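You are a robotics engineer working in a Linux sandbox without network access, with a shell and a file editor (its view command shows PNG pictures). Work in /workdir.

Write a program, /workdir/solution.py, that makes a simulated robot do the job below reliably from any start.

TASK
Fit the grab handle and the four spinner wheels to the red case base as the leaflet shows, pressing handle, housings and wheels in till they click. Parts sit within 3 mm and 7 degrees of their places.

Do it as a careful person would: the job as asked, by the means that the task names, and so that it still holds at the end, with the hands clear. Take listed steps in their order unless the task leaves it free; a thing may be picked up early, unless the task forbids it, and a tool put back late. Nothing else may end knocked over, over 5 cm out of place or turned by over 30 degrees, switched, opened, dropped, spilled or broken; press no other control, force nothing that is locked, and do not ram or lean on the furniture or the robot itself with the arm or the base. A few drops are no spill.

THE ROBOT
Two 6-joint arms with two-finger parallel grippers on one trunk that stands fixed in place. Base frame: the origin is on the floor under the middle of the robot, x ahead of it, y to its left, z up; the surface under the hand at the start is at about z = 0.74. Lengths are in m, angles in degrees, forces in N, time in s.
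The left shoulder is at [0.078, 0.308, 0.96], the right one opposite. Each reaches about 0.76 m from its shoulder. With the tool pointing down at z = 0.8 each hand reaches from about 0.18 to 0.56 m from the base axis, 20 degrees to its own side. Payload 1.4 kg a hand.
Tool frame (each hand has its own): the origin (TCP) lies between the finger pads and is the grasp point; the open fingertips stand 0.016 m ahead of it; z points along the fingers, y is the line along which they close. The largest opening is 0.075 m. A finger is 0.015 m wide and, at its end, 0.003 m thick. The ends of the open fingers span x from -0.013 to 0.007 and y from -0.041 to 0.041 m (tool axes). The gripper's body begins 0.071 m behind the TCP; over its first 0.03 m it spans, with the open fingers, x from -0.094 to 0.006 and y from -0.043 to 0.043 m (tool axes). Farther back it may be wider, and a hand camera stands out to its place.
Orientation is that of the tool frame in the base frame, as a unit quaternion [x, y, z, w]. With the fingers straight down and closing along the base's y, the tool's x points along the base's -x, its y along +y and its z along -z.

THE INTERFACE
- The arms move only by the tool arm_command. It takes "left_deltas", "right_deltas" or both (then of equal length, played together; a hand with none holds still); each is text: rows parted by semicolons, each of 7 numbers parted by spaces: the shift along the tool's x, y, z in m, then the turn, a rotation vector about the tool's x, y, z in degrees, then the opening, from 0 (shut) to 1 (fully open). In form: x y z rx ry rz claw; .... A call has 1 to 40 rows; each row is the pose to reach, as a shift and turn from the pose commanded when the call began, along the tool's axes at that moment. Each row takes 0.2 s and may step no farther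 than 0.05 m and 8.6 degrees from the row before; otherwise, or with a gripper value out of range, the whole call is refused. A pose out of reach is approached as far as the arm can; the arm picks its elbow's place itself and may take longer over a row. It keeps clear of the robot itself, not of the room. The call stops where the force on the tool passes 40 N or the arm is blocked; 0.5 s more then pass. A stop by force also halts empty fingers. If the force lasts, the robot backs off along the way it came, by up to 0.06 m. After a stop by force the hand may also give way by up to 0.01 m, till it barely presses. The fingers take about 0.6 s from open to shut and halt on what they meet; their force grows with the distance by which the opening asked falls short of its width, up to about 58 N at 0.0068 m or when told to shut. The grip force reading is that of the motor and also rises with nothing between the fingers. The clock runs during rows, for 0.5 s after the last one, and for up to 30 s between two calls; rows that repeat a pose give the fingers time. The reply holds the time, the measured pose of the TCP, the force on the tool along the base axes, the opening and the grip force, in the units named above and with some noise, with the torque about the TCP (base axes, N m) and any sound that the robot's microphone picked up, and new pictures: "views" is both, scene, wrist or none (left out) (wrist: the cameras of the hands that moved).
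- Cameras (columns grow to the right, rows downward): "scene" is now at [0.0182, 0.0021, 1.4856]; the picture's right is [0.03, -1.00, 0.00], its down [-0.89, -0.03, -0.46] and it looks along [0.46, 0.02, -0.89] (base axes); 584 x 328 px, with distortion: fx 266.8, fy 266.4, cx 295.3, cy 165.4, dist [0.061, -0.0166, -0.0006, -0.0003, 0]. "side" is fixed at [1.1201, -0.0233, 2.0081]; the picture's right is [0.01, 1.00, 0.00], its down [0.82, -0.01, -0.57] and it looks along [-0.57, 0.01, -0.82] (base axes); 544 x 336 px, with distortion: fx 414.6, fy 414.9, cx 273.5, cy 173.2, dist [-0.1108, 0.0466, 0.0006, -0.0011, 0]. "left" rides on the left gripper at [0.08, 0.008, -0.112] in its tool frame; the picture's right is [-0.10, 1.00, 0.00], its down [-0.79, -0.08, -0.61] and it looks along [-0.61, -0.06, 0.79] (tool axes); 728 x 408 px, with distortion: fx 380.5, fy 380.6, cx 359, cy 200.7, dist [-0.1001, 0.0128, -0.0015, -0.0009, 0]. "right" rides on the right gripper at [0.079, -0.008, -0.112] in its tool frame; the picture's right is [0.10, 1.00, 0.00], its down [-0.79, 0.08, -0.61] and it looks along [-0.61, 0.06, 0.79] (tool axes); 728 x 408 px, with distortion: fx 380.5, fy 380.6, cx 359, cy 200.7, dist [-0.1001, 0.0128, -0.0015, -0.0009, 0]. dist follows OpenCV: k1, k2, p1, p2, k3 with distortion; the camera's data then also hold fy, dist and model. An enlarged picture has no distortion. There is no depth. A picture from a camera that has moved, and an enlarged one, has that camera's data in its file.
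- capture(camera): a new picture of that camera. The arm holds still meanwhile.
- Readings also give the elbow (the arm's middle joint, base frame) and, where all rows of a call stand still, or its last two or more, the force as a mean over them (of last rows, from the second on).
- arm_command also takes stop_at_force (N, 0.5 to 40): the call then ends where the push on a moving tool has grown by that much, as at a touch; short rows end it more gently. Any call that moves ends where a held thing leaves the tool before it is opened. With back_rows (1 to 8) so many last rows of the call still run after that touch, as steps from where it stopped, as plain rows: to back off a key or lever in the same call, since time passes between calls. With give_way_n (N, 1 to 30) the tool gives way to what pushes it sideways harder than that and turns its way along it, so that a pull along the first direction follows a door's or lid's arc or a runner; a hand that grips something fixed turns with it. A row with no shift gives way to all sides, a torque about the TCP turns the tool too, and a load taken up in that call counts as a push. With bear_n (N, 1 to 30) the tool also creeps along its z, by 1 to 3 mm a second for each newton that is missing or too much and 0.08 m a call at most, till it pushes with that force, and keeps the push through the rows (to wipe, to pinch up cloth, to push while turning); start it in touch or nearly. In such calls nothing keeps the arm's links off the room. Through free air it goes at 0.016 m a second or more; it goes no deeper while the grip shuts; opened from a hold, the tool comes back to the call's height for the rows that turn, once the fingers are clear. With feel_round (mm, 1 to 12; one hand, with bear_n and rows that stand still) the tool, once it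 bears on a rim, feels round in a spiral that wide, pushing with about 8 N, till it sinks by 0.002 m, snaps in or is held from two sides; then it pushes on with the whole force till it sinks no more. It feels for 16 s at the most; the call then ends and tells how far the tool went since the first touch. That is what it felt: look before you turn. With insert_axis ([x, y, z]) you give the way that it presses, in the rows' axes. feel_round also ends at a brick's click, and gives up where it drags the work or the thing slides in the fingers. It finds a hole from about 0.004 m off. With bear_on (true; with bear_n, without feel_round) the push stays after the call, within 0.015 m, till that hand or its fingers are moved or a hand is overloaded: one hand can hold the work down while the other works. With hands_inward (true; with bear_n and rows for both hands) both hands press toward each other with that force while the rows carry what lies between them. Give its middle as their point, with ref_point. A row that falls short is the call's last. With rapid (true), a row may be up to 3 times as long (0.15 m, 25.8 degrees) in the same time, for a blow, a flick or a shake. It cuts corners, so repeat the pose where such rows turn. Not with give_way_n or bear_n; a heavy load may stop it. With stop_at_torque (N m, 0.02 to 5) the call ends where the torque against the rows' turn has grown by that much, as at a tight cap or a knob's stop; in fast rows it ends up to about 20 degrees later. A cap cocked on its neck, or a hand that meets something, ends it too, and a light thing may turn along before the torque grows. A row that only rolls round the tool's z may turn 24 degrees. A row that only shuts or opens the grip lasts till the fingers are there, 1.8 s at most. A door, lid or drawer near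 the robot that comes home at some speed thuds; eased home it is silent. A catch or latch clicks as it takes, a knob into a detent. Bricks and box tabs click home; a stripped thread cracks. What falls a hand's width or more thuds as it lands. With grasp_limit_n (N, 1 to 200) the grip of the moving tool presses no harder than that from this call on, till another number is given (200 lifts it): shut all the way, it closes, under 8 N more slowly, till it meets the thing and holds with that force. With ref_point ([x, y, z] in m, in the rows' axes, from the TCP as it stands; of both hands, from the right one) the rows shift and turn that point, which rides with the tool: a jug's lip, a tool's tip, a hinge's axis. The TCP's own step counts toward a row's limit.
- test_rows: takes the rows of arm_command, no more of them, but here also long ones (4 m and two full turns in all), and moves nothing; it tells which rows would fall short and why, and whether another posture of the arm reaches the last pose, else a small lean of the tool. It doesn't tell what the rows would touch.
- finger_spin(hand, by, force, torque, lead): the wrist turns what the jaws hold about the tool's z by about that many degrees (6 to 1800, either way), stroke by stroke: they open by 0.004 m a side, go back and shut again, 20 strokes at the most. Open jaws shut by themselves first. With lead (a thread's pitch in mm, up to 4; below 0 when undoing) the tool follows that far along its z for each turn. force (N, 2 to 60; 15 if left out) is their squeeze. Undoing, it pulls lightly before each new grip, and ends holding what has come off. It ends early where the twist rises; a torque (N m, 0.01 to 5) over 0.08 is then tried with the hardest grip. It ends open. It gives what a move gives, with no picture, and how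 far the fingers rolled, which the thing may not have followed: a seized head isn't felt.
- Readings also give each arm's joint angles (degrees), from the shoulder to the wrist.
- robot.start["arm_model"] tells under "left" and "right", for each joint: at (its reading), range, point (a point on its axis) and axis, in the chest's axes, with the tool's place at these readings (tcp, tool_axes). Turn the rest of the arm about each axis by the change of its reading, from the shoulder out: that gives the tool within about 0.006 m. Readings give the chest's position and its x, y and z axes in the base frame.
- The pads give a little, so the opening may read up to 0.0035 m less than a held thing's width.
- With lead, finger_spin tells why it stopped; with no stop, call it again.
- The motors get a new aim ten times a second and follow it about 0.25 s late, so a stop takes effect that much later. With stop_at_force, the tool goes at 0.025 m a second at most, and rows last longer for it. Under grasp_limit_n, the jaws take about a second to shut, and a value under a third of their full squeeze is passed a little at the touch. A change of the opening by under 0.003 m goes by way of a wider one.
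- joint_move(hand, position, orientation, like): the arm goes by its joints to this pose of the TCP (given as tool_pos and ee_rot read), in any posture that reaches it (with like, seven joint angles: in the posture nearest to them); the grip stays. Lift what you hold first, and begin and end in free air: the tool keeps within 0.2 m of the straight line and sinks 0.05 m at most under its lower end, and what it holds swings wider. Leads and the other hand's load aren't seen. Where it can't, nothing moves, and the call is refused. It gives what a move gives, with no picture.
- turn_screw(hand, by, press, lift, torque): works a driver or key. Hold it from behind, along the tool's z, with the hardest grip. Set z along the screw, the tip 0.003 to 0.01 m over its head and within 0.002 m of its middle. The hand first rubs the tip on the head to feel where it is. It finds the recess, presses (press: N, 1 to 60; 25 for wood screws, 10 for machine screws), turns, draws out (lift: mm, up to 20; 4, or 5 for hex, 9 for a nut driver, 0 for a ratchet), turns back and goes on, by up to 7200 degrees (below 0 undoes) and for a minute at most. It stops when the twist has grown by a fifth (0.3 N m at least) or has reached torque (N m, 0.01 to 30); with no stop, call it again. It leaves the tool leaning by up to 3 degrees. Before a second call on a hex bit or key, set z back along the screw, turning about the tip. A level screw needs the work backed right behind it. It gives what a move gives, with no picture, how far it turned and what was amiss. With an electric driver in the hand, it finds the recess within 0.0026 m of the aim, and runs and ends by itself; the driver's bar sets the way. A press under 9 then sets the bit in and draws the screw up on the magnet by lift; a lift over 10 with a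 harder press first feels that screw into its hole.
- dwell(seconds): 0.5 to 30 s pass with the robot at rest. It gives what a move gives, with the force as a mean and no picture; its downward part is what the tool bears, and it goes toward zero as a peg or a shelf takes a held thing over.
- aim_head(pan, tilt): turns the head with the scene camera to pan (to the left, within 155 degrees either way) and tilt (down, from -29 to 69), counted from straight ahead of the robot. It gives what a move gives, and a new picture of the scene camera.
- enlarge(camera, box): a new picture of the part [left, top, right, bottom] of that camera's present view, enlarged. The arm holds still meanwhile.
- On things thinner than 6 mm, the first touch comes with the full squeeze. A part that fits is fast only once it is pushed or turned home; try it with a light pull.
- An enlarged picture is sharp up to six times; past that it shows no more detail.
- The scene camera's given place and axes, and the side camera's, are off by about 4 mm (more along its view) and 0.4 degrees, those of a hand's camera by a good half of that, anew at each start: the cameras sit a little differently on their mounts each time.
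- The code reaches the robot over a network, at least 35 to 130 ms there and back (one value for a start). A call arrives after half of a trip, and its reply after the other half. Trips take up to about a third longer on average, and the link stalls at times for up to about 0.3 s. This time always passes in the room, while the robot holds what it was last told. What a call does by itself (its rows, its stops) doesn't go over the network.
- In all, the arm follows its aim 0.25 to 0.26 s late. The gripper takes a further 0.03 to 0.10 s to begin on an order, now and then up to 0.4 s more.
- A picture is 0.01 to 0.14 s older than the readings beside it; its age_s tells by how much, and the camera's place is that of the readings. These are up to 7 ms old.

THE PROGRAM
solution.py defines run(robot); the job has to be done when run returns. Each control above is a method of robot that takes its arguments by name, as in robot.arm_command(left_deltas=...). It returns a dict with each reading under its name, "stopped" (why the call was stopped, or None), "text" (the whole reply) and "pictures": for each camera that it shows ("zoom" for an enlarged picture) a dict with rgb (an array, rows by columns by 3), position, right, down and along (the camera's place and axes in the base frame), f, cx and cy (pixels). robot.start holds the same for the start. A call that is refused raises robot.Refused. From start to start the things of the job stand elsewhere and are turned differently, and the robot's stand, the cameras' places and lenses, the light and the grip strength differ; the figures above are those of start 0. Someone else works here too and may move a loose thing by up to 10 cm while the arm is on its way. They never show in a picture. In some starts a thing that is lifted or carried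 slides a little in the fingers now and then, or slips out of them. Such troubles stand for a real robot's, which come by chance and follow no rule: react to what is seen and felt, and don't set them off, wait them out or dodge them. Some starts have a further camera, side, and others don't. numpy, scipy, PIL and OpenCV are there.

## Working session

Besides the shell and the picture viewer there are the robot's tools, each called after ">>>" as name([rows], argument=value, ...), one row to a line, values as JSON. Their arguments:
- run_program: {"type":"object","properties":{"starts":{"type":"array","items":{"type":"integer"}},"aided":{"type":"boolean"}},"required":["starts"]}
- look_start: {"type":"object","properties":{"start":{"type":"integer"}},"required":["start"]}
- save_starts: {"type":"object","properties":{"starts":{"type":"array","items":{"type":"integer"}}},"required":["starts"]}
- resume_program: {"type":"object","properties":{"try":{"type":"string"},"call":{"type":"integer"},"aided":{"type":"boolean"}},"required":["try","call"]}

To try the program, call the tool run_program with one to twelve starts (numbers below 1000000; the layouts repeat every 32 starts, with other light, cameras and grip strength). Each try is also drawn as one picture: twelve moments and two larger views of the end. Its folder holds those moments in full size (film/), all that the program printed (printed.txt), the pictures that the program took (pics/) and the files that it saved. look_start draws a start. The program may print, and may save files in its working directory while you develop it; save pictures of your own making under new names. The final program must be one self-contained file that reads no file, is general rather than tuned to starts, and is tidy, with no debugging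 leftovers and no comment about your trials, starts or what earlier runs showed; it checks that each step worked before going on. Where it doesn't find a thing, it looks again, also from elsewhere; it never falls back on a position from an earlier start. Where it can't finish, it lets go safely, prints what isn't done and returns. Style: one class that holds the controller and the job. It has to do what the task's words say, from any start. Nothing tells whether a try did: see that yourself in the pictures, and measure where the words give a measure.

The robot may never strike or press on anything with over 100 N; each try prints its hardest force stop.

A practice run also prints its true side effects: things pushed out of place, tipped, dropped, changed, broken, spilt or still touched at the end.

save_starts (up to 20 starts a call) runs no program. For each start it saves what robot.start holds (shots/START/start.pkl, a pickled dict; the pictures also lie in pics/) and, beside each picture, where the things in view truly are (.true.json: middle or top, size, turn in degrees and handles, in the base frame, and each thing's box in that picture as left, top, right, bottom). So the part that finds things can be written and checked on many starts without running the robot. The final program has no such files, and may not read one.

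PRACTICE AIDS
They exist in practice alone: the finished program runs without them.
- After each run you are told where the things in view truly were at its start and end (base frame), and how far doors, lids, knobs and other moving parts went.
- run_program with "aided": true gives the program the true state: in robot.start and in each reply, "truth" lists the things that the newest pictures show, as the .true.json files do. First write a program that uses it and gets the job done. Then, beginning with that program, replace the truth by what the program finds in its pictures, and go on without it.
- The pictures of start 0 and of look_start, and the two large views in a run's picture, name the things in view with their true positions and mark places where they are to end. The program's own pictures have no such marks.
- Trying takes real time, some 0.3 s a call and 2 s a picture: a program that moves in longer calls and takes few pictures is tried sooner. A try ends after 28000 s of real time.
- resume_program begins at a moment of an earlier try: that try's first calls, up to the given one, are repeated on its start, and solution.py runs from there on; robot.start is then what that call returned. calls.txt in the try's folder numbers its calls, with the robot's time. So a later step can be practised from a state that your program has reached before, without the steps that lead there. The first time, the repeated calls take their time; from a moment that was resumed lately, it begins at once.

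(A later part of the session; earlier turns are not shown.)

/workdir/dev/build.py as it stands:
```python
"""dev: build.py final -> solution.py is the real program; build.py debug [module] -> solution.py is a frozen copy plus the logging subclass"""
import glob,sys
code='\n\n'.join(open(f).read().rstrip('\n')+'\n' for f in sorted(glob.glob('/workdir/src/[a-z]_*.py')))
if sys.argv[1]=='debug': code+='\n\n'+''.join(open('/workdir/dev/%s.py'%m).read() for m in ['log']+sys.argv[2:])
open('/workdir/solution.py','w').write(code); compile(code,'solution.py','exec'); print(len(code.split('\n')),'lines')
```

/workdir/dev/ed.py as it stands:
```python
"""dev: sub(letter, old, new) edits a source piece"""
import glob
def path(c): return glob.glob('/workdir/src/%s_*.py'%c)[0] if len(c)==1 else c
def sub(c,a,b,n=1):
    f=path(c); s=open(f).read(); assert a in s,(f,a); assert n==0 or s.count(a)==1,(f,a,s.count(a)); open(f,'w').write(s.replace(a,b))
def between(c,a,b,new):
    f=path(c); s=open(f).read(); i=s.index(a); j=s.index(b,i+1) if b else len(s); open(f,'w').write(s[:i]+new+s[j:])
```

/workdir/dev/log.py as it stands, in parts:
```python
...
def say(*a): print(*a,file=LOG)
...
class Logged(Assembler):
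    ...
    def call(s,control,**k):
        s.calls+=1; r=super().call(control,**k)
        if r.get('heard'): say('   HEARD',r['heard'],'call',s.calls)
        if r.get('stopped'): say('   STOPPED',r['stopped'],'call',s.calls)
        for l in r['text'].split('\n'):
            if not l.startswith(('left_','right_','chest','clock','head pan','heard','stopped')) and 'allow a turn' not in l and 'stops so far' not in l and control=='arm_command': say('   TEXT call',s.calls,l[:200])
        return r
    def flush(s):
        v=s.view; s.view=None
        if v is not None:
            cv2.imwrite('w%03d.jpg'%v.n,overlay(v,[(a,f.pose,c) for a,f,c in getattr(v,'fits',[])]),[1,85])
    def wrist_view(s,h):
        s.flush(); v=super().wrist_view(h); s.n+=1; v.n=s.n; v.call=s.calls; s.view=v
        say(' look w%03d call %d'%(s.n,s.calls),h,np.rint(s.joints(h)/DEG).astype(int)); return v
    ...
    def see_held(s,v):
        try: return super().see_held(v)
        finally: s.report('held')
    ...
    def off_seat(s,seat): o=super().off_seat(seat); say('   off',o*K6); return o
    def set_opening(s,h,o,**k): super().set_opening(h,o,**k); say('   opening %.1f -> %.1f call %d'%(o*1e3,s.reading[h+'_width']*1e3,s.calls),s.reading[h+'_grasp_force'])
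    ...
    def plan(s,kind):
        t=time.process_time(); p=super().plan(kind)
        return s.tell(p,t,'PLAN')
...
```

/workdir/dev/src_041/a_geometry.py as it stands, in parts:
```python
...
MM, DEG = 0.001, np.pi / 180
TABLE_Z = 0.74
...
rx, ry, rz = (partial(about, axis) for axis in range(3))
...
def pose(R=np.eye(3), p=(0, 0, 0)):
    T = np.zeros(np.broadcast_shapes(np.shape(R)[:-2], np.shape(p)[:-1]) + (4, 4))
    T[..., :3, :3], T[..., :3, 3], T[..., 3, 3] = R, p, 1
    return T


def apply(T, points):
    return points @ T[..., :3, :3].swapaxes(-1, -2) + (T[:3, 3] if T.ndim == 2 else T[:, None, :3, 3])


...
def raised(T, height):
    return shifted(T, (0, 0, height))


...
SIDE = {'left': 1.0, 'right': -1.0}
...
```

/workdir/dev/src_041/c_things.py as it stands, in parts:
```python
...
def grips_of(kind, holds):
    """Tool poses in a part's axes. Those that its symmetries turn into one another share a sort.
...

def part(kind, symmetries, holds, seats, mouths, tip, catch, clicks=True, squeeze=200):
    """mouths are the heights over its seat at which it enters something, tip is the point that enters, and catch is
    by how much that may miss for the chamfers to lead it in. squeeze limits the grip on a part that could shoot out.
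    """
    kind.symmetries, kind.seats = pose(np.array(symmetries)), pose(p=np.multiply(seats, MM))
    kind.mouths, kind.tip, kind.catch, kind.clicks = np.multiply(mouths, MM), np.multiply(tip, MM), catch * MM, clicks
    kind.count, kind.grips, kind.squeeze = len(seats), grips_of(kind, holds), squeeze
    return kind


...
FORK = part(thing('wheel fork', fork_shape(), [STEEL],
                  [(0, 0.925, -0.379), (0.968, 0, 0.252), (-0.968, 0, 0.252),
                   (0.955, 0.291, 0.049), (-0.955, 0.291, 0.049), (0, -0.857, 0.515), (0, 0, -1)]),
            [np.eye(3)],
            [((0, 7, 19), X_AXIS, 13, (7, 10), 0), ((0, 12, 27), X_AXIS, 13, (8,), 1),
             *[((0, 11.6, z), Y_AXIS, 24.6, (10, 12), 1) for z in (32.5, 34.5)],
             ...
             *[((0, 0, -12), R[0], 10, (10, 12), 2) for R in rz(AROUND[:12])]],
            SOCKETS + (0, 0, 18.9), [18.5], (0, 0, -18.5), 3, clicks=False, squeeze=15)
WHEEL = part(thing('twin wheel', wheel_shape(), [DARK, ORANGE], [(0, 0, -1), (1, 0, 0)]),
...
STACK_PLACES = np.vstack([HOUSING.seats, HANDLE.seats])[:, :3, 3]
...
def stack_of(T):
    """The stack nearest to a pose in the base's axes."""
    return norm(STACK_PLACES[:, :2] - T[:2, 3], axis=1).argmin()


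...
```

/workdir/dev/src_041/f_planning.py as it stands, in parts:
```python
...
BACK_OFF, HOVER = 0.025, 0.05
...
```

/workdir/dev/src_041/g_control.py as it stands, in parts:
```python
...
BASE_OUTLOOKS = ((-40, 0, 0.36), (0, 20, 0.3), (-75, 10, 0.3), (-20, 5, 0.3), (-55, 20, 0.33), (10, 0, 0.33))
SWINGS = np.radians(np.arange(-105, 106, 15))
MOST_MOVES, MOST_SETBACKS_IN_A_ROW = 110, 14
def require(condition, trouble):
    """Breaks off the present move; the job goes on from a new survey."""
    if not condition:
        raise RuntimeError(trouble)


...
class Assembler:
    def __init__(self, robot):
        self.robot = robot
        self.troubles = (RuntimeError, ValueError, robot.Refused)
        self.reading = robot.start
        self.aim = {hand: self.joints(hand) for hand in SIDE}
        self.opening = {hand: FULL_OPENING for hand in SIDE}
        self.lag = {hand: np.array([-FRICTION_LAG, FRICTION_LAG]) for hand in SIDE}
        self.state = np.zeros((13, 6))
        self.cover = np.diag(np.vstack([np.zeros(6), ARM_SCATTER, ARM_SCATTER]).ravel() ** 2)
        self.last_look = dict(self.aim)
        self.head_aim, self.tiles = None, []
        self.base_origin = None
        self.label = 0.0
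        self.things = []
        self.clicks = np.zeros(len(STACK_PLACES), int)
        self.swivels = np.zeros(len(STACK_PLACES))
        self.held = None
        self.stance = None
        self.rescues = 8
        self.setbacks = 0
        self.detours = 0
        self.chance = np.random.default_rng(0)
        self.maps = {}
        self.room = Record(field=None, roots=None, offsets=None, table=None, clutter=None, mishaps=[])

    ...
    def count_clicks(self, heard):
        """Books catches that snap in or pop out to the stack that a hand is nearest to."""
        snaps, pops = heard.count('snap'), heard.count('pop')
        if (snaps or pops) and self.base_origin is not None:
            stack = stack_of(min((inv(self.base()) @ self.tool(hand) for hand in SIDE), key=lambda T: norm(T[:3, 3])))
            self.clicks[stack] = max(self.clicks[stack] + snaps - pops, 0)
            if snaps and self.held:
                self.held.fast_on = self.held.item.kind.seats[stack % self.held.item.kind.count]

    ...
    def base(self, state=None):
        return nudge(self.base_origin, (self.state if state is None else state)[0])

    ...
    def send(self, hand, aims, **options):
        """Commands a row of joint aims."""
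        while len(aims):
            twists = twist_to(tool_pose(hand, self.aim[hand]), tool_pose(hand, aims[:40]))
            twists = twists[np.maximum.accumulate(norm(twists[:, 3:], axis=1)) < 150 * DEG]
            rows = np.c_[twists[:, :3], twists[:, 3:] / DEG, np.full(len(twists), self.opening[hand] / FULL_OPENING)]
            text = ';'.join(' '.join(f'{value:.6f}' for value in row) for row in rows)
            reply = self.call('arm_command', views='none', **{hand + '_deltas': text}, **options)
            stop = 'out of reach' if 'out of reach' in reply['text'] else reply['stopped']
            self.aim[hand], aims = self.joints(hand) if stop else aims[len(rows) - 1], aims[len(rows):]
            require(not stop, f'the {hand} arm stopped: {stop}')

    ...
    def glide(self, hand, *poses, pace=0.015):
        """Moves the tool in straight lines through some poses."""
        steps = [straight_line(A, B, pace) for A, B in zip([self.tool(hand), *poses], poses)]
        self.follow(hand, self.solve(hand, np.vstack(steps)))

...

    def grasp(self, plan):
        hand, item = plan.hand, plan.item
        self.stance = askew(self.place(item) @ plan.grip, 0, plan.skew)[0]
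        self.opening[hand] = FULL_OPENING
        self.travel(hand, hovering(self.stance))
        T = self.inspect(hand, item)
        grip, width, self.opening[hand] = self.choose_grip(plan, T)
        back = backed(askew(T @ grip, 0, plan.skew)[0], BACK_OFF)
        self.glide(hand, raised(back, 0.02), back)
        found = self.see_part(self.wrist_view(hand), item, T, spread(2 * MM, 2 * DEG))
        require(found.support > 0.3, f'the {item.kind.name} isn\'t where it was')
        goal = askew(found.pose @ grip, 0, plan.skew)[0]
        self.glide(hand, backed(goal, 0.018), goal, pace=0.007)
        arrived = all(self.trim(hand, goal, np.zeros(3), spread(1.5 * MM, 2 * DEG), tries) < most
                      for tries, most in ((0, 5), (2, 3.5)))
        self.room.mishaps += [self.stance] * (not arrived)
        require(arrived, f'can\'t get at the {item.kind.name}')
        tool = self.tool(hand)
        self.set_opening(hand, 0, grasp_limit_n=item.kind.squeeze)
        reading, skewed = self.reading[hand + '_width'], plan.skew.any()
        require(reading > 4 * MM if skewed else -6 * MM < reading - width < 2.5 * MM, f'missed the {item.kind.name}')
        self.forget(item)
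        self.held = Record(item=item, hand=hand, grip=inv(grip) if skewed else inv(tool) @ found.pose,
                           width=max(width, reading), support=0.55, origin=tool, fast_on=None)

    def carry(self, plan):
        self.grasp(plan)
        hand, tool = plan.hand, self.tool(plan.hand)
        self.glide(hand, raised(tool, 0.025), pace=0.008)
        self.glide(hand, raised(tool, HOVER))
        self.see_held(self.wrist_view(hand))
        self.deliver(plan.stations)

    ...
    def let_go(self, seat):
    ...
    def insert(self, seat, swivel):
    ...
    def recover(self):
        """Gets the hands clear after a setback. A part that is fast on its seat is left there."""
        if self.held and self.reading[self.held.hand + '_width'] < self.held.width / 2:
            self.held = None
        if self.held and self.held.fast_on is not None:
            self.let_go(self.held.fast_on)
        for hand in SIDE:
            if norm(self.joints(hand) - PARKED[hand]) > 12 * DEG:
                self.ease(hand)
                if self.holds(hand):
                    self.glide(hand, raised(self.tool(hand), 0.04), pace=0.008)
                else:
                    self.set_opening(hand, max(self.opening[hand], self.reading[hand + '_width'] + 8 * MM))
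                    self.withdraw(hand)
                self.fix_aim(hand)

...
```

```bash
cd /workdir/runs; grep -n -B12 -A22 "call 615" 036_start50/log.txt | cut -c1-170 | tail -42; echo; awk '$1>=612 && $1<=619' 036_start50/trace.txt; echo ======; grep -n -B16 -A8 "SETBACK call 799" 031_start52/log.txt | cut -c1-170; grep -h "SETBACK" 0[23]*/log.txt 041*/log.txt | sed 's/SETBACK call [0-9]* //' | cut -c1-80| sed 's/row [0-9]*//' | sort | uniq -c | sort -rn | head -40
```

```text
561-   part 0.58 n232 [-0.1 -0.6  0.4 -0.9  0.5  1.1]
562-CHECKED wheel fork not done swivel 46.1 [1 1 1 1 1]
563-SURVEY s137 call 608 clock 815 real 971 cpu 204 (+1.6) missing [] ba0.47 le0.79 st0.68 st0.62 wh0.46 wh0.46 wh0.42 wh0.44
564-PLAN skew 0 wheel fork right (0.618 0.068 0.812) up 0 risk 7.1 tilt 60 cpu 0.3
565- look w138 call 610 right [28 50 72  3 19 -7]
566-   base 0.56 n569 tool corr [ 2.   1.4 -2.5  0.  -0.  -0.3]
567-   part 0.59 n203 [-0.3  0.  -0.1  0.  -0.  -0. ]
568-   grip w24.6 open 38.6 tilt 60 [10.4 11.6 40.5]
569- look w139 call 612 right [27 53 73 -2 19 -8]
570-   part 0.59 n179 [ 0.2  0.7 -0.6  0.1 -0.6 -0.3]
571-   trim 1.1 in 0
572-   trim 1.0 in 1
573:   opening 0.0 -> 20.6 call 615
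574-   HEARD pop call 617
575- look w140 call 618 right [28 56 58 10 19 -7]
576-   held 0.57 n203 [ 2.   0.2 -1.9  4.8 -2.4 -0.7]
577-STATION (0.618 0.068 0.812) seat final onward 0.0 tilt 62 call 618
578- look w141 call 620 right [ 38  52  64   8 -27  25]
579-   held 0.60 n201 [ 0.2  0.  -0.   0.1 -0.3  0.1]
580- look w142 call 622 right [ 38  53  67   3 -28  25]
581-   held 0.58 n202 [ 0.1  0.   0.   0.1 -0.1  0.2]
582-   off [-0.5  0.6 21.8 -0.2  0.1  0.1]
583-   trim 1.9 in 3
584- look w143 call 627 right [ 38  55  69  -1 -28  26]
585-   held 0.63 n201 [-0.1 -0.  -0.  -0.   0.1 -0.2]
586-   base 0.54 n258 tool corr [-0.5  5.   4.5 -1.1 -0.1 -0.3]
587-   trim 8.0 in 0 [ 3.2  7.2 -3.3  0.8 -0.   0.8] lag [ 0.2  0.7  0.1 -0.8 -0.5  0.1] [-1.1, -2.0, 0.5]
588-   trim 3.3 in 3 [-2.6 -1.8 -5.5 -0.7  1.5 -0.3] lag [ 0.2 -1.3  0.1 -0.1 -0.6  0.4] [2.4, 1.4, -1.8]
589- look w144 call 631 right [ 38  54  69   2 -29  27]
590-   held 0.60 n192 [ 0.2  0.  -0.  -0.  -0.4 -0.1]
591-   base 0.52 n281 tool corr [ 0.7  1.   1.4 -0.1 -0.2 -0.1]
592-   trim 3.3 in 0 [-2.2 -0.9 -6.6 -0.7  1.7 -0.2] lag [ 0.2 -1.3  0.1 -0.1 -0.6  0.4] [2.4, 1.4, -1.8]
593-   trim 2.2 in 3
594- look w145 call 635 right [ 38  54  69   2 -29  27]
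595-   held 0.63 n202 [-0.1 -0.   0.  -0.   0.3 -0. ]

613 r 28.12 59.23 63.28 1.78 17.46 -7.01 28.31 59.94 62.88 2.2 16.93 -6.5 28.15 58.95 63.7 1.51 17.29 -7.0 28.05 58.95 63.69 1.51 17.29 -7.0
614 r 28.05 58.95 63.69 1.51 17.65 -7.0 28.31 59.94 62.88 2.2 18.25 -6.5 28.21 58.95 63.57 1.89 17.51 -6.8 28.13 58.94 63.57 1.89 17.51 -6.8
616 r 28.12 56.9 61.24 5.73 18.42 -6.41 28.31 56.51 60.74 6.21 18.25 -6.5 28.15 58.61 61.86 5.36 17.8 -6.3 28.06 58.61 61.85 5.36 17.81 -6.3
617 r 28.1 55.32 58.45 10.12 18.44 -6.42 28.29 54.5 57.79 10.7 19.04 -7.05 28.03 55.88 58.48 10.49 18.81 -6.7 27.91 55.88 58.48 10.49 18.81 -6.7
619 r 37.89 51.62 64.11 7.68 -27.7 25.47 38.08 50.66 64.37 7.3 -28.2 25.99 37.82 51.86 64.4 7.79 -27.49 25.3 37.7 51.86 64.4 7.79 -27.49 25.31
======
795-   trim 1.7 in 3
796- look w188 call 791 right [ 66  45  73  45 -33  59]
797-   held 0.52 n482 [ 0.  -0.  -0.   1.4  0.1  0. ]
798-   base 0.50 n441 tool corr [-0.  -0.3  0.5 -0.   0.  -0. ]
799-   trim 2.3 in 0
800-   trim 1.1 in 3
801- look w189 call 795 right [ 66  45  73  45 -35  61]
802-   held 0.52 n488 [-0.  -0.  -0.   1.  -0.  -0.1]
803-   base 0.50 n438 tool corr [ 0.4  0.4 -0.1 -0.1 -0.1  0.1]
804-   trim 1.3 in 0
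805-   off [-1.3  0.7 14.2 -1.   0.6 -0.5]
806-   off [-1.8 -0.1 11.2 -1.   0.5 -0.5]
807-   off [ 0.1  1.3 -0.7 -0.  -0.1 -0.1]
808-   press 5
809-   HEARD snap call 799
810-   TEXT call 799 right hand out of reach, approached as far as the arm can: row 3 (row 3: the arm would meet the robot's body; short by 0.011 m and 2.0 degrees)
811:SETBACK call 799 RuntimeError: the right arm stopped: out of reach 
812-AUDIT lost ['wheel fork'] gained [] [0. 0. 0. 0. 0.]
813-SURVEY s190 call 809 clock 1118 real 1642 cpu 401 (+14.4) missing ['wheel fork'] ba0.52 le0.76 st0.65 st0.64
814- look w191 call 810 right [-10  16 108  58   0 -11]
815-   held 0.48 n508 [ 0.   0.  -0.1 -1.  -0.   0. ]
816-STATION (0.266 -0.204 0.765) table relay onward 5.9 tilt 20 call 810
817- look w192 call 812 right [  0   8 150  25  19  89]
818-   held 0.48 n430 [-0.   0.1  0.1 -1.   0.1 -0. ]
819-   trim 0.7 in 1
    103 RuntimeError: test drop 
     55 RuntimeError: no free way for the right arm 
     41 RuntimeError: no wheel fork is in sight and within reach 
     34 RuntimeError: no grab handle is in sight and within reach 
     31 RuntimeError: the swivel housing isn't where it was 
     29 RuntimeError: the wheel fork isn't where it was 
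     24 RuntimeError: can't get at the wheel fork 
     18 RuntimeError: the right arm stopped: out of reach 
     18 RuntimeError: no swivel housing is in sight and within reach 
     15 RuntimeError: can't get at the swivel housing
     13 RuntimeError: the grab handle isn't where it was 
     10 RuntimeError: no grab handle is in sight and within reach
      9 RuntimeError: the twin wheel isn't where it was 
      8 RuntimeError: no room to grip the grab handle 
      7 RuntimeError: can't get down to the table
      7 RuntimeError: can't get at the wheel fork
      7 RuntimeError: can't get at the twin wheel 
      7 RuntimeError: can't get at the grab handle 
      5 RuntimeError: the swivel housing slid in the fingers 
      5 RuntimeError: the left arm stopped: stopped in  (left hand): the held thing
      5 RuntimeError: no room to grip the swivel housing 
      4 RuntimeError: the wheel fork slid in the fingers 
      4 RuntimeError: the wheel fork isn't where it was
      4 RuntimeError: the right arm stopped: stopped in  (right hand): the held thi
      4 RuntimeError: the base isn't where it was 
      4 RuntimeError: missed the wheel fork 
      4 RuntimeError: can't find the base 
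      3 RuntimeError: the swivel housing is held up on its way in 
      3 RuntimeError: no room to grip the wheel fork 
      3 RuntimeError: missed the grab handle 
      2 RuntimeError: the wheel fork didn't go in 
      2 RuntimeError: the twin wheel slid in the fingers 
      2 RuntimeError: the right arm stopped: stopped in  (right hand): the held th
      2 RuntimeError: the right arm stopped: stopped in  (right hand): the arm was 
      2 RuntimeError: the left arm stopped: stopped in  (left hand): the held thin
      2 RuntimeError: the left arm stopped: stopped in  (left hand): the arm was bl
      2 RuntimeError: the grab handle didn't click 
      2 RuntimeError: no room to grip the wheel fork
      1 RuntimeError: the wheel fork didn't go in
      1 RuntimeError: the twin wheel isn't where it was
```

```bash
cd /workdir/runs; for r in 023 024 026 027 029 031 032 034 035 036 039 041 042 043; do n=$(ls -d ${r}_* | wc -l); echo "$r n=$n fork:$(cat ${r}_*/printed.txt | grep -c "get at the wheel fork") other:$(cat ${r}_*/printed.txt | grep "get at" | grep -vc fork) left:$(cat ${r}_*/printed.txt | grep -c "held thing left") slid:$(cat ${r}_*/printed.txt | grep -c "slid") reach:$(cat ${r}_*/printed.txt | grep -c "out of reach")"; done; grep -B9 "get at the wheel fork" 041_*/log.txt 036_*/log.txt 035_*/log.txt | grep -E "PLAN|grip w|trim" | cut -c1-190 | tail -60
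```

```text
023 n=8 fork:6 other:4 left:2 slid:0 reach:0
024 n=6 fork:1 other:12 left:0 slid:0 reach:0
026 n=8 fork:1 other:0 left:2 slid:1 reach:0
027 n=8 fork:2 other:3 left:2 slid:1 reach:0
029 n=8 fork:3 other:0 left:1 slid:1 reach:12
031 n=8 fork:3 other:0 left:0 slid:1 reach:1
032 n=8 fork:5 other:2 left:1 slid:1 reach:0
034 n=8 fork:1 other:0 left:1 slid:0 reach:0
035 n=8 fork:0 other:2 left:0 slid:1 reach:0
036 n=8 fork:3 other:0 left:1 slid:1 reach:2
039 n=12 fork:2 other:5 left:2 slid:3 reach:1
041 n=8 fork:5 other:3 left:1 slid:1 reach:3
042 n=8 fork:5 other:3 left:3 slid:1 reach:6
043 n=8 fork:8 other:0 left:2 slid:1 reach:0
041_start22/log.txt-PLAN skew 0 wheel fork left (0.443 0.391 0.761) up 102 risk 22.1 tilt 18 cpu 4.6
041_start22/log.txt-   grip w10.0 open 20.0 tilt 15 [  8.7   0.  -17. ]
041_start22/log.txt-   trim 5.2 in 0 [-3.7  1.3  6.7  0.1  0.7  0.5] lag [-0.4  1.7  0.6 -2.3 -0.  -0.1] [-3.5, 0.1, 6.5]
041_start22/log.txt-PLAN skew 0 wheel fork left (0.443 0.390 0.761) up 99 risk 23.7 tilt 6 cpu 6.1
041_start22/log.txt-   grip w10.0 open 16.0 tilt 17 [  9.3   2.5 -14.6]
041_start22/log.txt-   trim 7.8 in 0 [-2.4 -3.3 10.9 -1.1  0.3 -0.8] lag [ 0.1  2.7 -0.3 -3.3  0.6 -0.3] [-5.8, -1.4, 8.6]
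041_start22/log.txt-PLAN skew 0 wheel fork left (0.443 0.391 0.761) up 104 risk 25.8 tilt 32 cpu 7.5
041_start22/log.txt-   grip w10.0 open 24.0 tilt 32 [  7.5   4.3 -17. ]
041_start22/log.txt-   trim 9.1 in 0 [ 0.5  1.9 13.4  1.  -0.4  0.6] lag [-0.   3.4 -0.5 -2.7 -0.8 -0.1] [-10.3, -1.4, 13.0]
041_start3/log.txt-PLAN skew 0 wheel fork left (0.451 0.169 0.756) up 106 risk 18.4 tilt 21 cpu 8.7
041_start3/log.txt-   grip w10.0 open 24.0 tilt 20 [  8.4  -2.2 -17. ]
041_start3/log.txt-   trim 35.4 in 0 [ 20.8 -22.7  42.9  -5.7  -5.   -1.8] lag [ 0.1  4.6  1.6 -0.7  4.4  0.3] [-4.6, 1.2, 15.8]
041_start8/log.txt-PLAN skew 0 wheel fork left (0.476 0.409 0.755) up 103 risk 13.7 tilt 28 cpu 10.2
041_start8/log.txt-   grip w24.6 open 38.6 tilt 26 [-11.6  11.6  37.6]
041_start8/log.txt-   trim 5.3 in 0 [-3.6  2.7  6.5 -0.3  0.6  0.2] lag [-0.9  1.4  0.5 -2.3 -0.5 -0.7] [-1.7, 1.6, 3.8]
036_start52/log.txt-PLAN skew 0 wheel fork left (0.227 0.062 0.753) up 68 risk 13.9 tilt 8 cpu 6.2
036_start52/log.txt-   grip w13.0 open 19.0 tilt 9 [ 0.  -1.7 24. ]
036_start52/log.txt-   trim 6.0 in 0 [-1.2 -3.   8.4 -0.1 -0.  -0.1] lag [ 0.   1.9  1.  -1.9 -0.4 -0.1] [0.1, -0.5, 6.0]
036_start52/log.txt-   trim 1.0 in 2
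036_start52/log.txt-PLAN skew 0 wheel fork right (0.233 -0.162 0.753) up 67 risk 10.6 tilt 8 cpu 0.4
036_start52/log.txt-   grip w13.0 open 27.0 tilt 9 [-0.  -1.7 24. ]
036_start52/log.txt-   trim 5.9 in 0 [ 2.   0.3  8.6 -0.2 -0.1 -0.1] lag [ 0.3  2.1  1.  -2.2  0.6  0.3] [0.5, -4.0, 10.9]
036_start52/log.txt-PLAN skew 0 wheel fork right (0.233 -0.162 0.753) up 67 risk 16.8 tilt 8 cpu 5.7
036_start52/log.txt-   grip w13.0 open 27.0 tilt 10 [ 0.  -1.7 24. ]
036_start52/log.txt-   trim 4.0 in 0 [1.3 1.3 5.7 0.  0.3 0. ] lag [ 0.2  1.5  1.  -1.8  0.2  0.5] [0.6, -2.5, 9.2]
036_start52/log.txt-   trim 3.9 in 1 [ 0.9  0.2  5.8 -0.   0.4  0.5] lag [ 0.3  2.4  0.9 -1.   0.3 -0.3] [-0.7, -2.2, 9.8]
```

```bash
cd /workdir; cat > /tmp/e.py <<'E'
import sys; sys.path.insert(0,'/workdir/dev')
from ed import *
sub('c','''clicks=True, squeeze=200):
    """mouths are the heights over its seat at which it enters something, tip is the point that enters, and catch is
    by how much that may miss for the chamfers to lead it in. squeeze limits the grip on a part that could shoot out.
    """''','''clicks=True, flats=0):
    """mouths are the heights over its seat at which it enters something, tip is the point that enters, and catch is
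    by how much that may miss for the chamfers to lead it in. For a part that could shoot out of a hard grip on any
    other faces, flats is the width across its parallel ones.
    """''')
sub('c','kind.count, kind.grips, kind.squeeze = len(seats), grips_of(kind, holds), squeeze','kind.count, kind.grips, kind.flats = len(seats), grips_of(kind, holds), flats * MM')
sub('c','squeeze=15','flats=13')
sub('g','''SWINGS = np''','''GENTLE_SQUEEZE, FULL_SQUEEZE = 15, 200
SWINGS = np''')
sub('g','''        tool = self.tool(hand)
        self.set_opening(hand, 0, grasp_limit_n=item.kind.squeeze)
''','''        tool = self.tool(hand)
        self.shut(hand, item.kind)
''')
sub('g','''    def grasp(self, plan):
''','''    def shut(self, hand, kind):
        self.set_opening(hand, 0, grasp_limit_n=GENTLE_SQUEEZE if kind.flats else FULL_SQUEEZE)
        if kind.flats and abs(self.reading[hand + '_width'] - kind.flats) < 1.2 * MM:
            self.set_opening(hand, 0, grasp_limit_n=FULL_SQUEEZE)

    def grasp(self, plan):
''')
sub('g','''    def carry(self, plan):
        self.grasp(plan)
        hand, tool = plan.hand, self.tool(plan.hand)
        self.glide(hand, raised(tool, 0.025), pace=0.008)
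        self.glide(hand, raised(tool, HOVER))
        self.see_held(self.wrist_view(hand))
''','''    def lift(self, *heights):
        """Draws the held part up in stages. If it sticks in a seat, it is lowered again and left there."""
        hand, kind, start = self.held.hand, self.held.item.kind, self.tool(self.held.hand)
        seat = kind.seats[stack_of(inv(self.base()) @ start @ self.held.grip) % kind.count]
        in_seat = norm(self.off_seat(seat)[:3]) < kind.mouths[-1] + 3 * MM
        for height in heights:
            self.glide(hand, raised(start, height), pace=0.008)
            if in_seat and self.tool(hand)[2, 3] < start[2, 3] + height - 18 * MM:
                self.glide(hand, start, pace=0.008)
                return self.let_go(seat)

    def carry(self, plan):
        self.grasp(plan)
        self.lift(HOVER)
        require(self.held, f'the {plan.item.kind.name} sticks in its seat')
        self.see_held(self.wrist_view(plan.hand))
''')
sub('g','''                    self.glide(hand, raised(self.tool(hand), 0.04), pace=0.008)
''','''                    self.lift(0.025, HOVER)
''')
sub('g','''        """Books catches that snap in or pop out to the stack that a hand is nearest to."""
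        snaps, pops = heard.count('snap'), heard.count('pop')
        if (snaps or pops) and self.base_origin is not None:
            stack = stack_of(min((inv(self.base()) @ self.tool(hand) for hand in SIDE), key=lambda T: norm(T[:3, 3])))
''','''        """Books catches that snap in or pop out to the stack that the last move came nearest to."""
        snaps, pops = heard.count('snap'), heard.count('pop')
        if (snaps or pops) and self.base_origin is not None:
            stack = norm(self.last_way[:, None] - apply(self.base(), STACK_PLACES), axis=2).min(axis=0).argmin()
''')
sub('g','''            reply = self.call('arm_command', views''','''            self.last_way = apply(self.tool(hand), np.vstack([np.zeros(3), twists[:, :3]]))
            reply = self.call('arm_command', views''')
sub('g','''        self.last_look = dict(self.aim)
''','''        self.last_look = dict(self.aim)
        self.last_way = np.zeros((1, 3))
''')
E
python3 /tmp/e.py; awk 'length>120' src/*.py; python3 dev/unused.py; cat >> dev/log.py <<'E'
_lift=Assembler.lift
def _logged_lift(s,*hs):
    h=s.held.hand; z=s.tool(h)[2,3]; _lift(s,*hs); say('   LIFT from %.3f short %.1f'%(z,(z+hs[-1]-s.tool(h)[2,3])*1e3),'STUCK'*(s.held is None))
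Logged.lift=_logged_lift
E
python3 dev/build.py debug
```

```text
unused def __init__
2246 lines
```

```bash
cd /workdir; cat > dev/stucktest.py <<'E'
def run(robot):
    s=Logged(robot); s.opening['left']=0
    s.base_origin=pose(rz(-88*DEG),(0.359,0.021,TABLE_Z))
    T=s.tool('left'); seat=FORK.seats[stack_of(inv(s.base())@T)]
    s.held=Record(item=Record(kind=FORK,pose=T,quality=0,seat=None),hand='left',grip=inv(T)@s.base()@raised(seat,0.005),width=0.013,support=.5,origin=T,fast_on=None)
    s.lift(0.025,HOVER); print('held' if s.held else 'let go'); s.wrist_view('left'); s.flush()
E
python3 dev/build.py debug stucktest
```

```text
2252 lines
```

>>> resume_program(try="043_start116", call=410)

```text
start 116: the program ran to its end; ended at 575 s after 6 calls; force stops 0; side effects: none; picture: runs/045_start116/film.png
truly, at the start (base frame, m): red case base middle [0.359, 0.021, 0.767], turned -88.0 degrees; wheel fork middle [0.427, 0.213, 0.754], turned -123.0 degrees; wheel fork middle [0.571, 0.357, 0.754], turned 44.0 degrees; wheel fork middle [0.531, 0.109, 0.754], turned -122.0 degrees; wheel fork middle [0.225, 0.056, 0.754], turned -140.0 degrees; swivel housing middle [0.41, 0.456, 0.754], turned 117.0 degrees; twin wheel middle [0.637, -0.204, 0.765], turned -129.0 degrees; swivel housing middle [0.247, 0.265, 0.754], turned -178.0 degrees; twin wheel middle [0.539, -0.389, 0.765], turned -60.0 degrees; swivel housing middle [0.331, 0.282, 0.754], turned -60.0 degrees; twin wheel middle [0.421, -0.411, 0.765], turned 162.0 degrees; swivel housing middle [0.303, 0.455, 0.754], turned 49.0 degrees; twin wheel middle [0.209, -0.089, 0.765], turned 67.0 degrees; grab handle middle [0.274, -0.343, 0.758], turned -3.0 degrees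; fork stand middle [0.46, 0.306, 0.752], turned -83.0 degrees; wheel stand middle [0.425, -0.25, 0.745], turned -90.0 degrees
truly, at the end (base frame, m): red case base middle [0.356, 0.027, 0.767], turned -89.0 degrees; wheel fork middle [0.418, -0.084, 0.823], turned -89.0 degrees; wheel fork middle [0.416, 0.139, 0.823], turned -89.0 degrees; wheel fork middle [0.302, -0.09, 0.823], turned -148.0 degrees; wheel fork middle [0.225, 0.056, 0.754], turned -140.0 degrees; swivel housing middle [0.3, -0.086, 0.798], turned 1.0 degrees; twin wheel middle [0.637, -0.204, 0.765], turned -129.0 degrees; swivel housing middle [0.414, -0.085, 0.798], turned -179.0 degrees; twin wheel middle [0.539, -0.389, 0.765], turned -60.0 degrees; swivel housing middle [0.411, 0.139, 0.798], turned -90.0 degrees; twin wheel middle [0.421, -0.411, 0.765], turned 162.0 degrees; swivel housing middle [0.297, 0.138, 0.798], turned 1.0 degrees; twin wheel middle [0.294, -0.434, 0.765], turned 0.0 degrees; grab handle middle [0.356, 0.027, 0.803], turned 90.0 degrees; wheel stand middle [0.425, -0.25, 0.745], turned -90.0 degrees; leaflet middle [0.689, 0.063, 0.873], turned -86.0 degrees
let go
```

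```bash
cd /workdir; python3 dev/build.py debug; rm -rf dev/src_046; cp -r src dev/src_046; df -h /workdir | tail -1
```

```text
2246 lines
/dev/vda        252G   11G   71G  13% /
```

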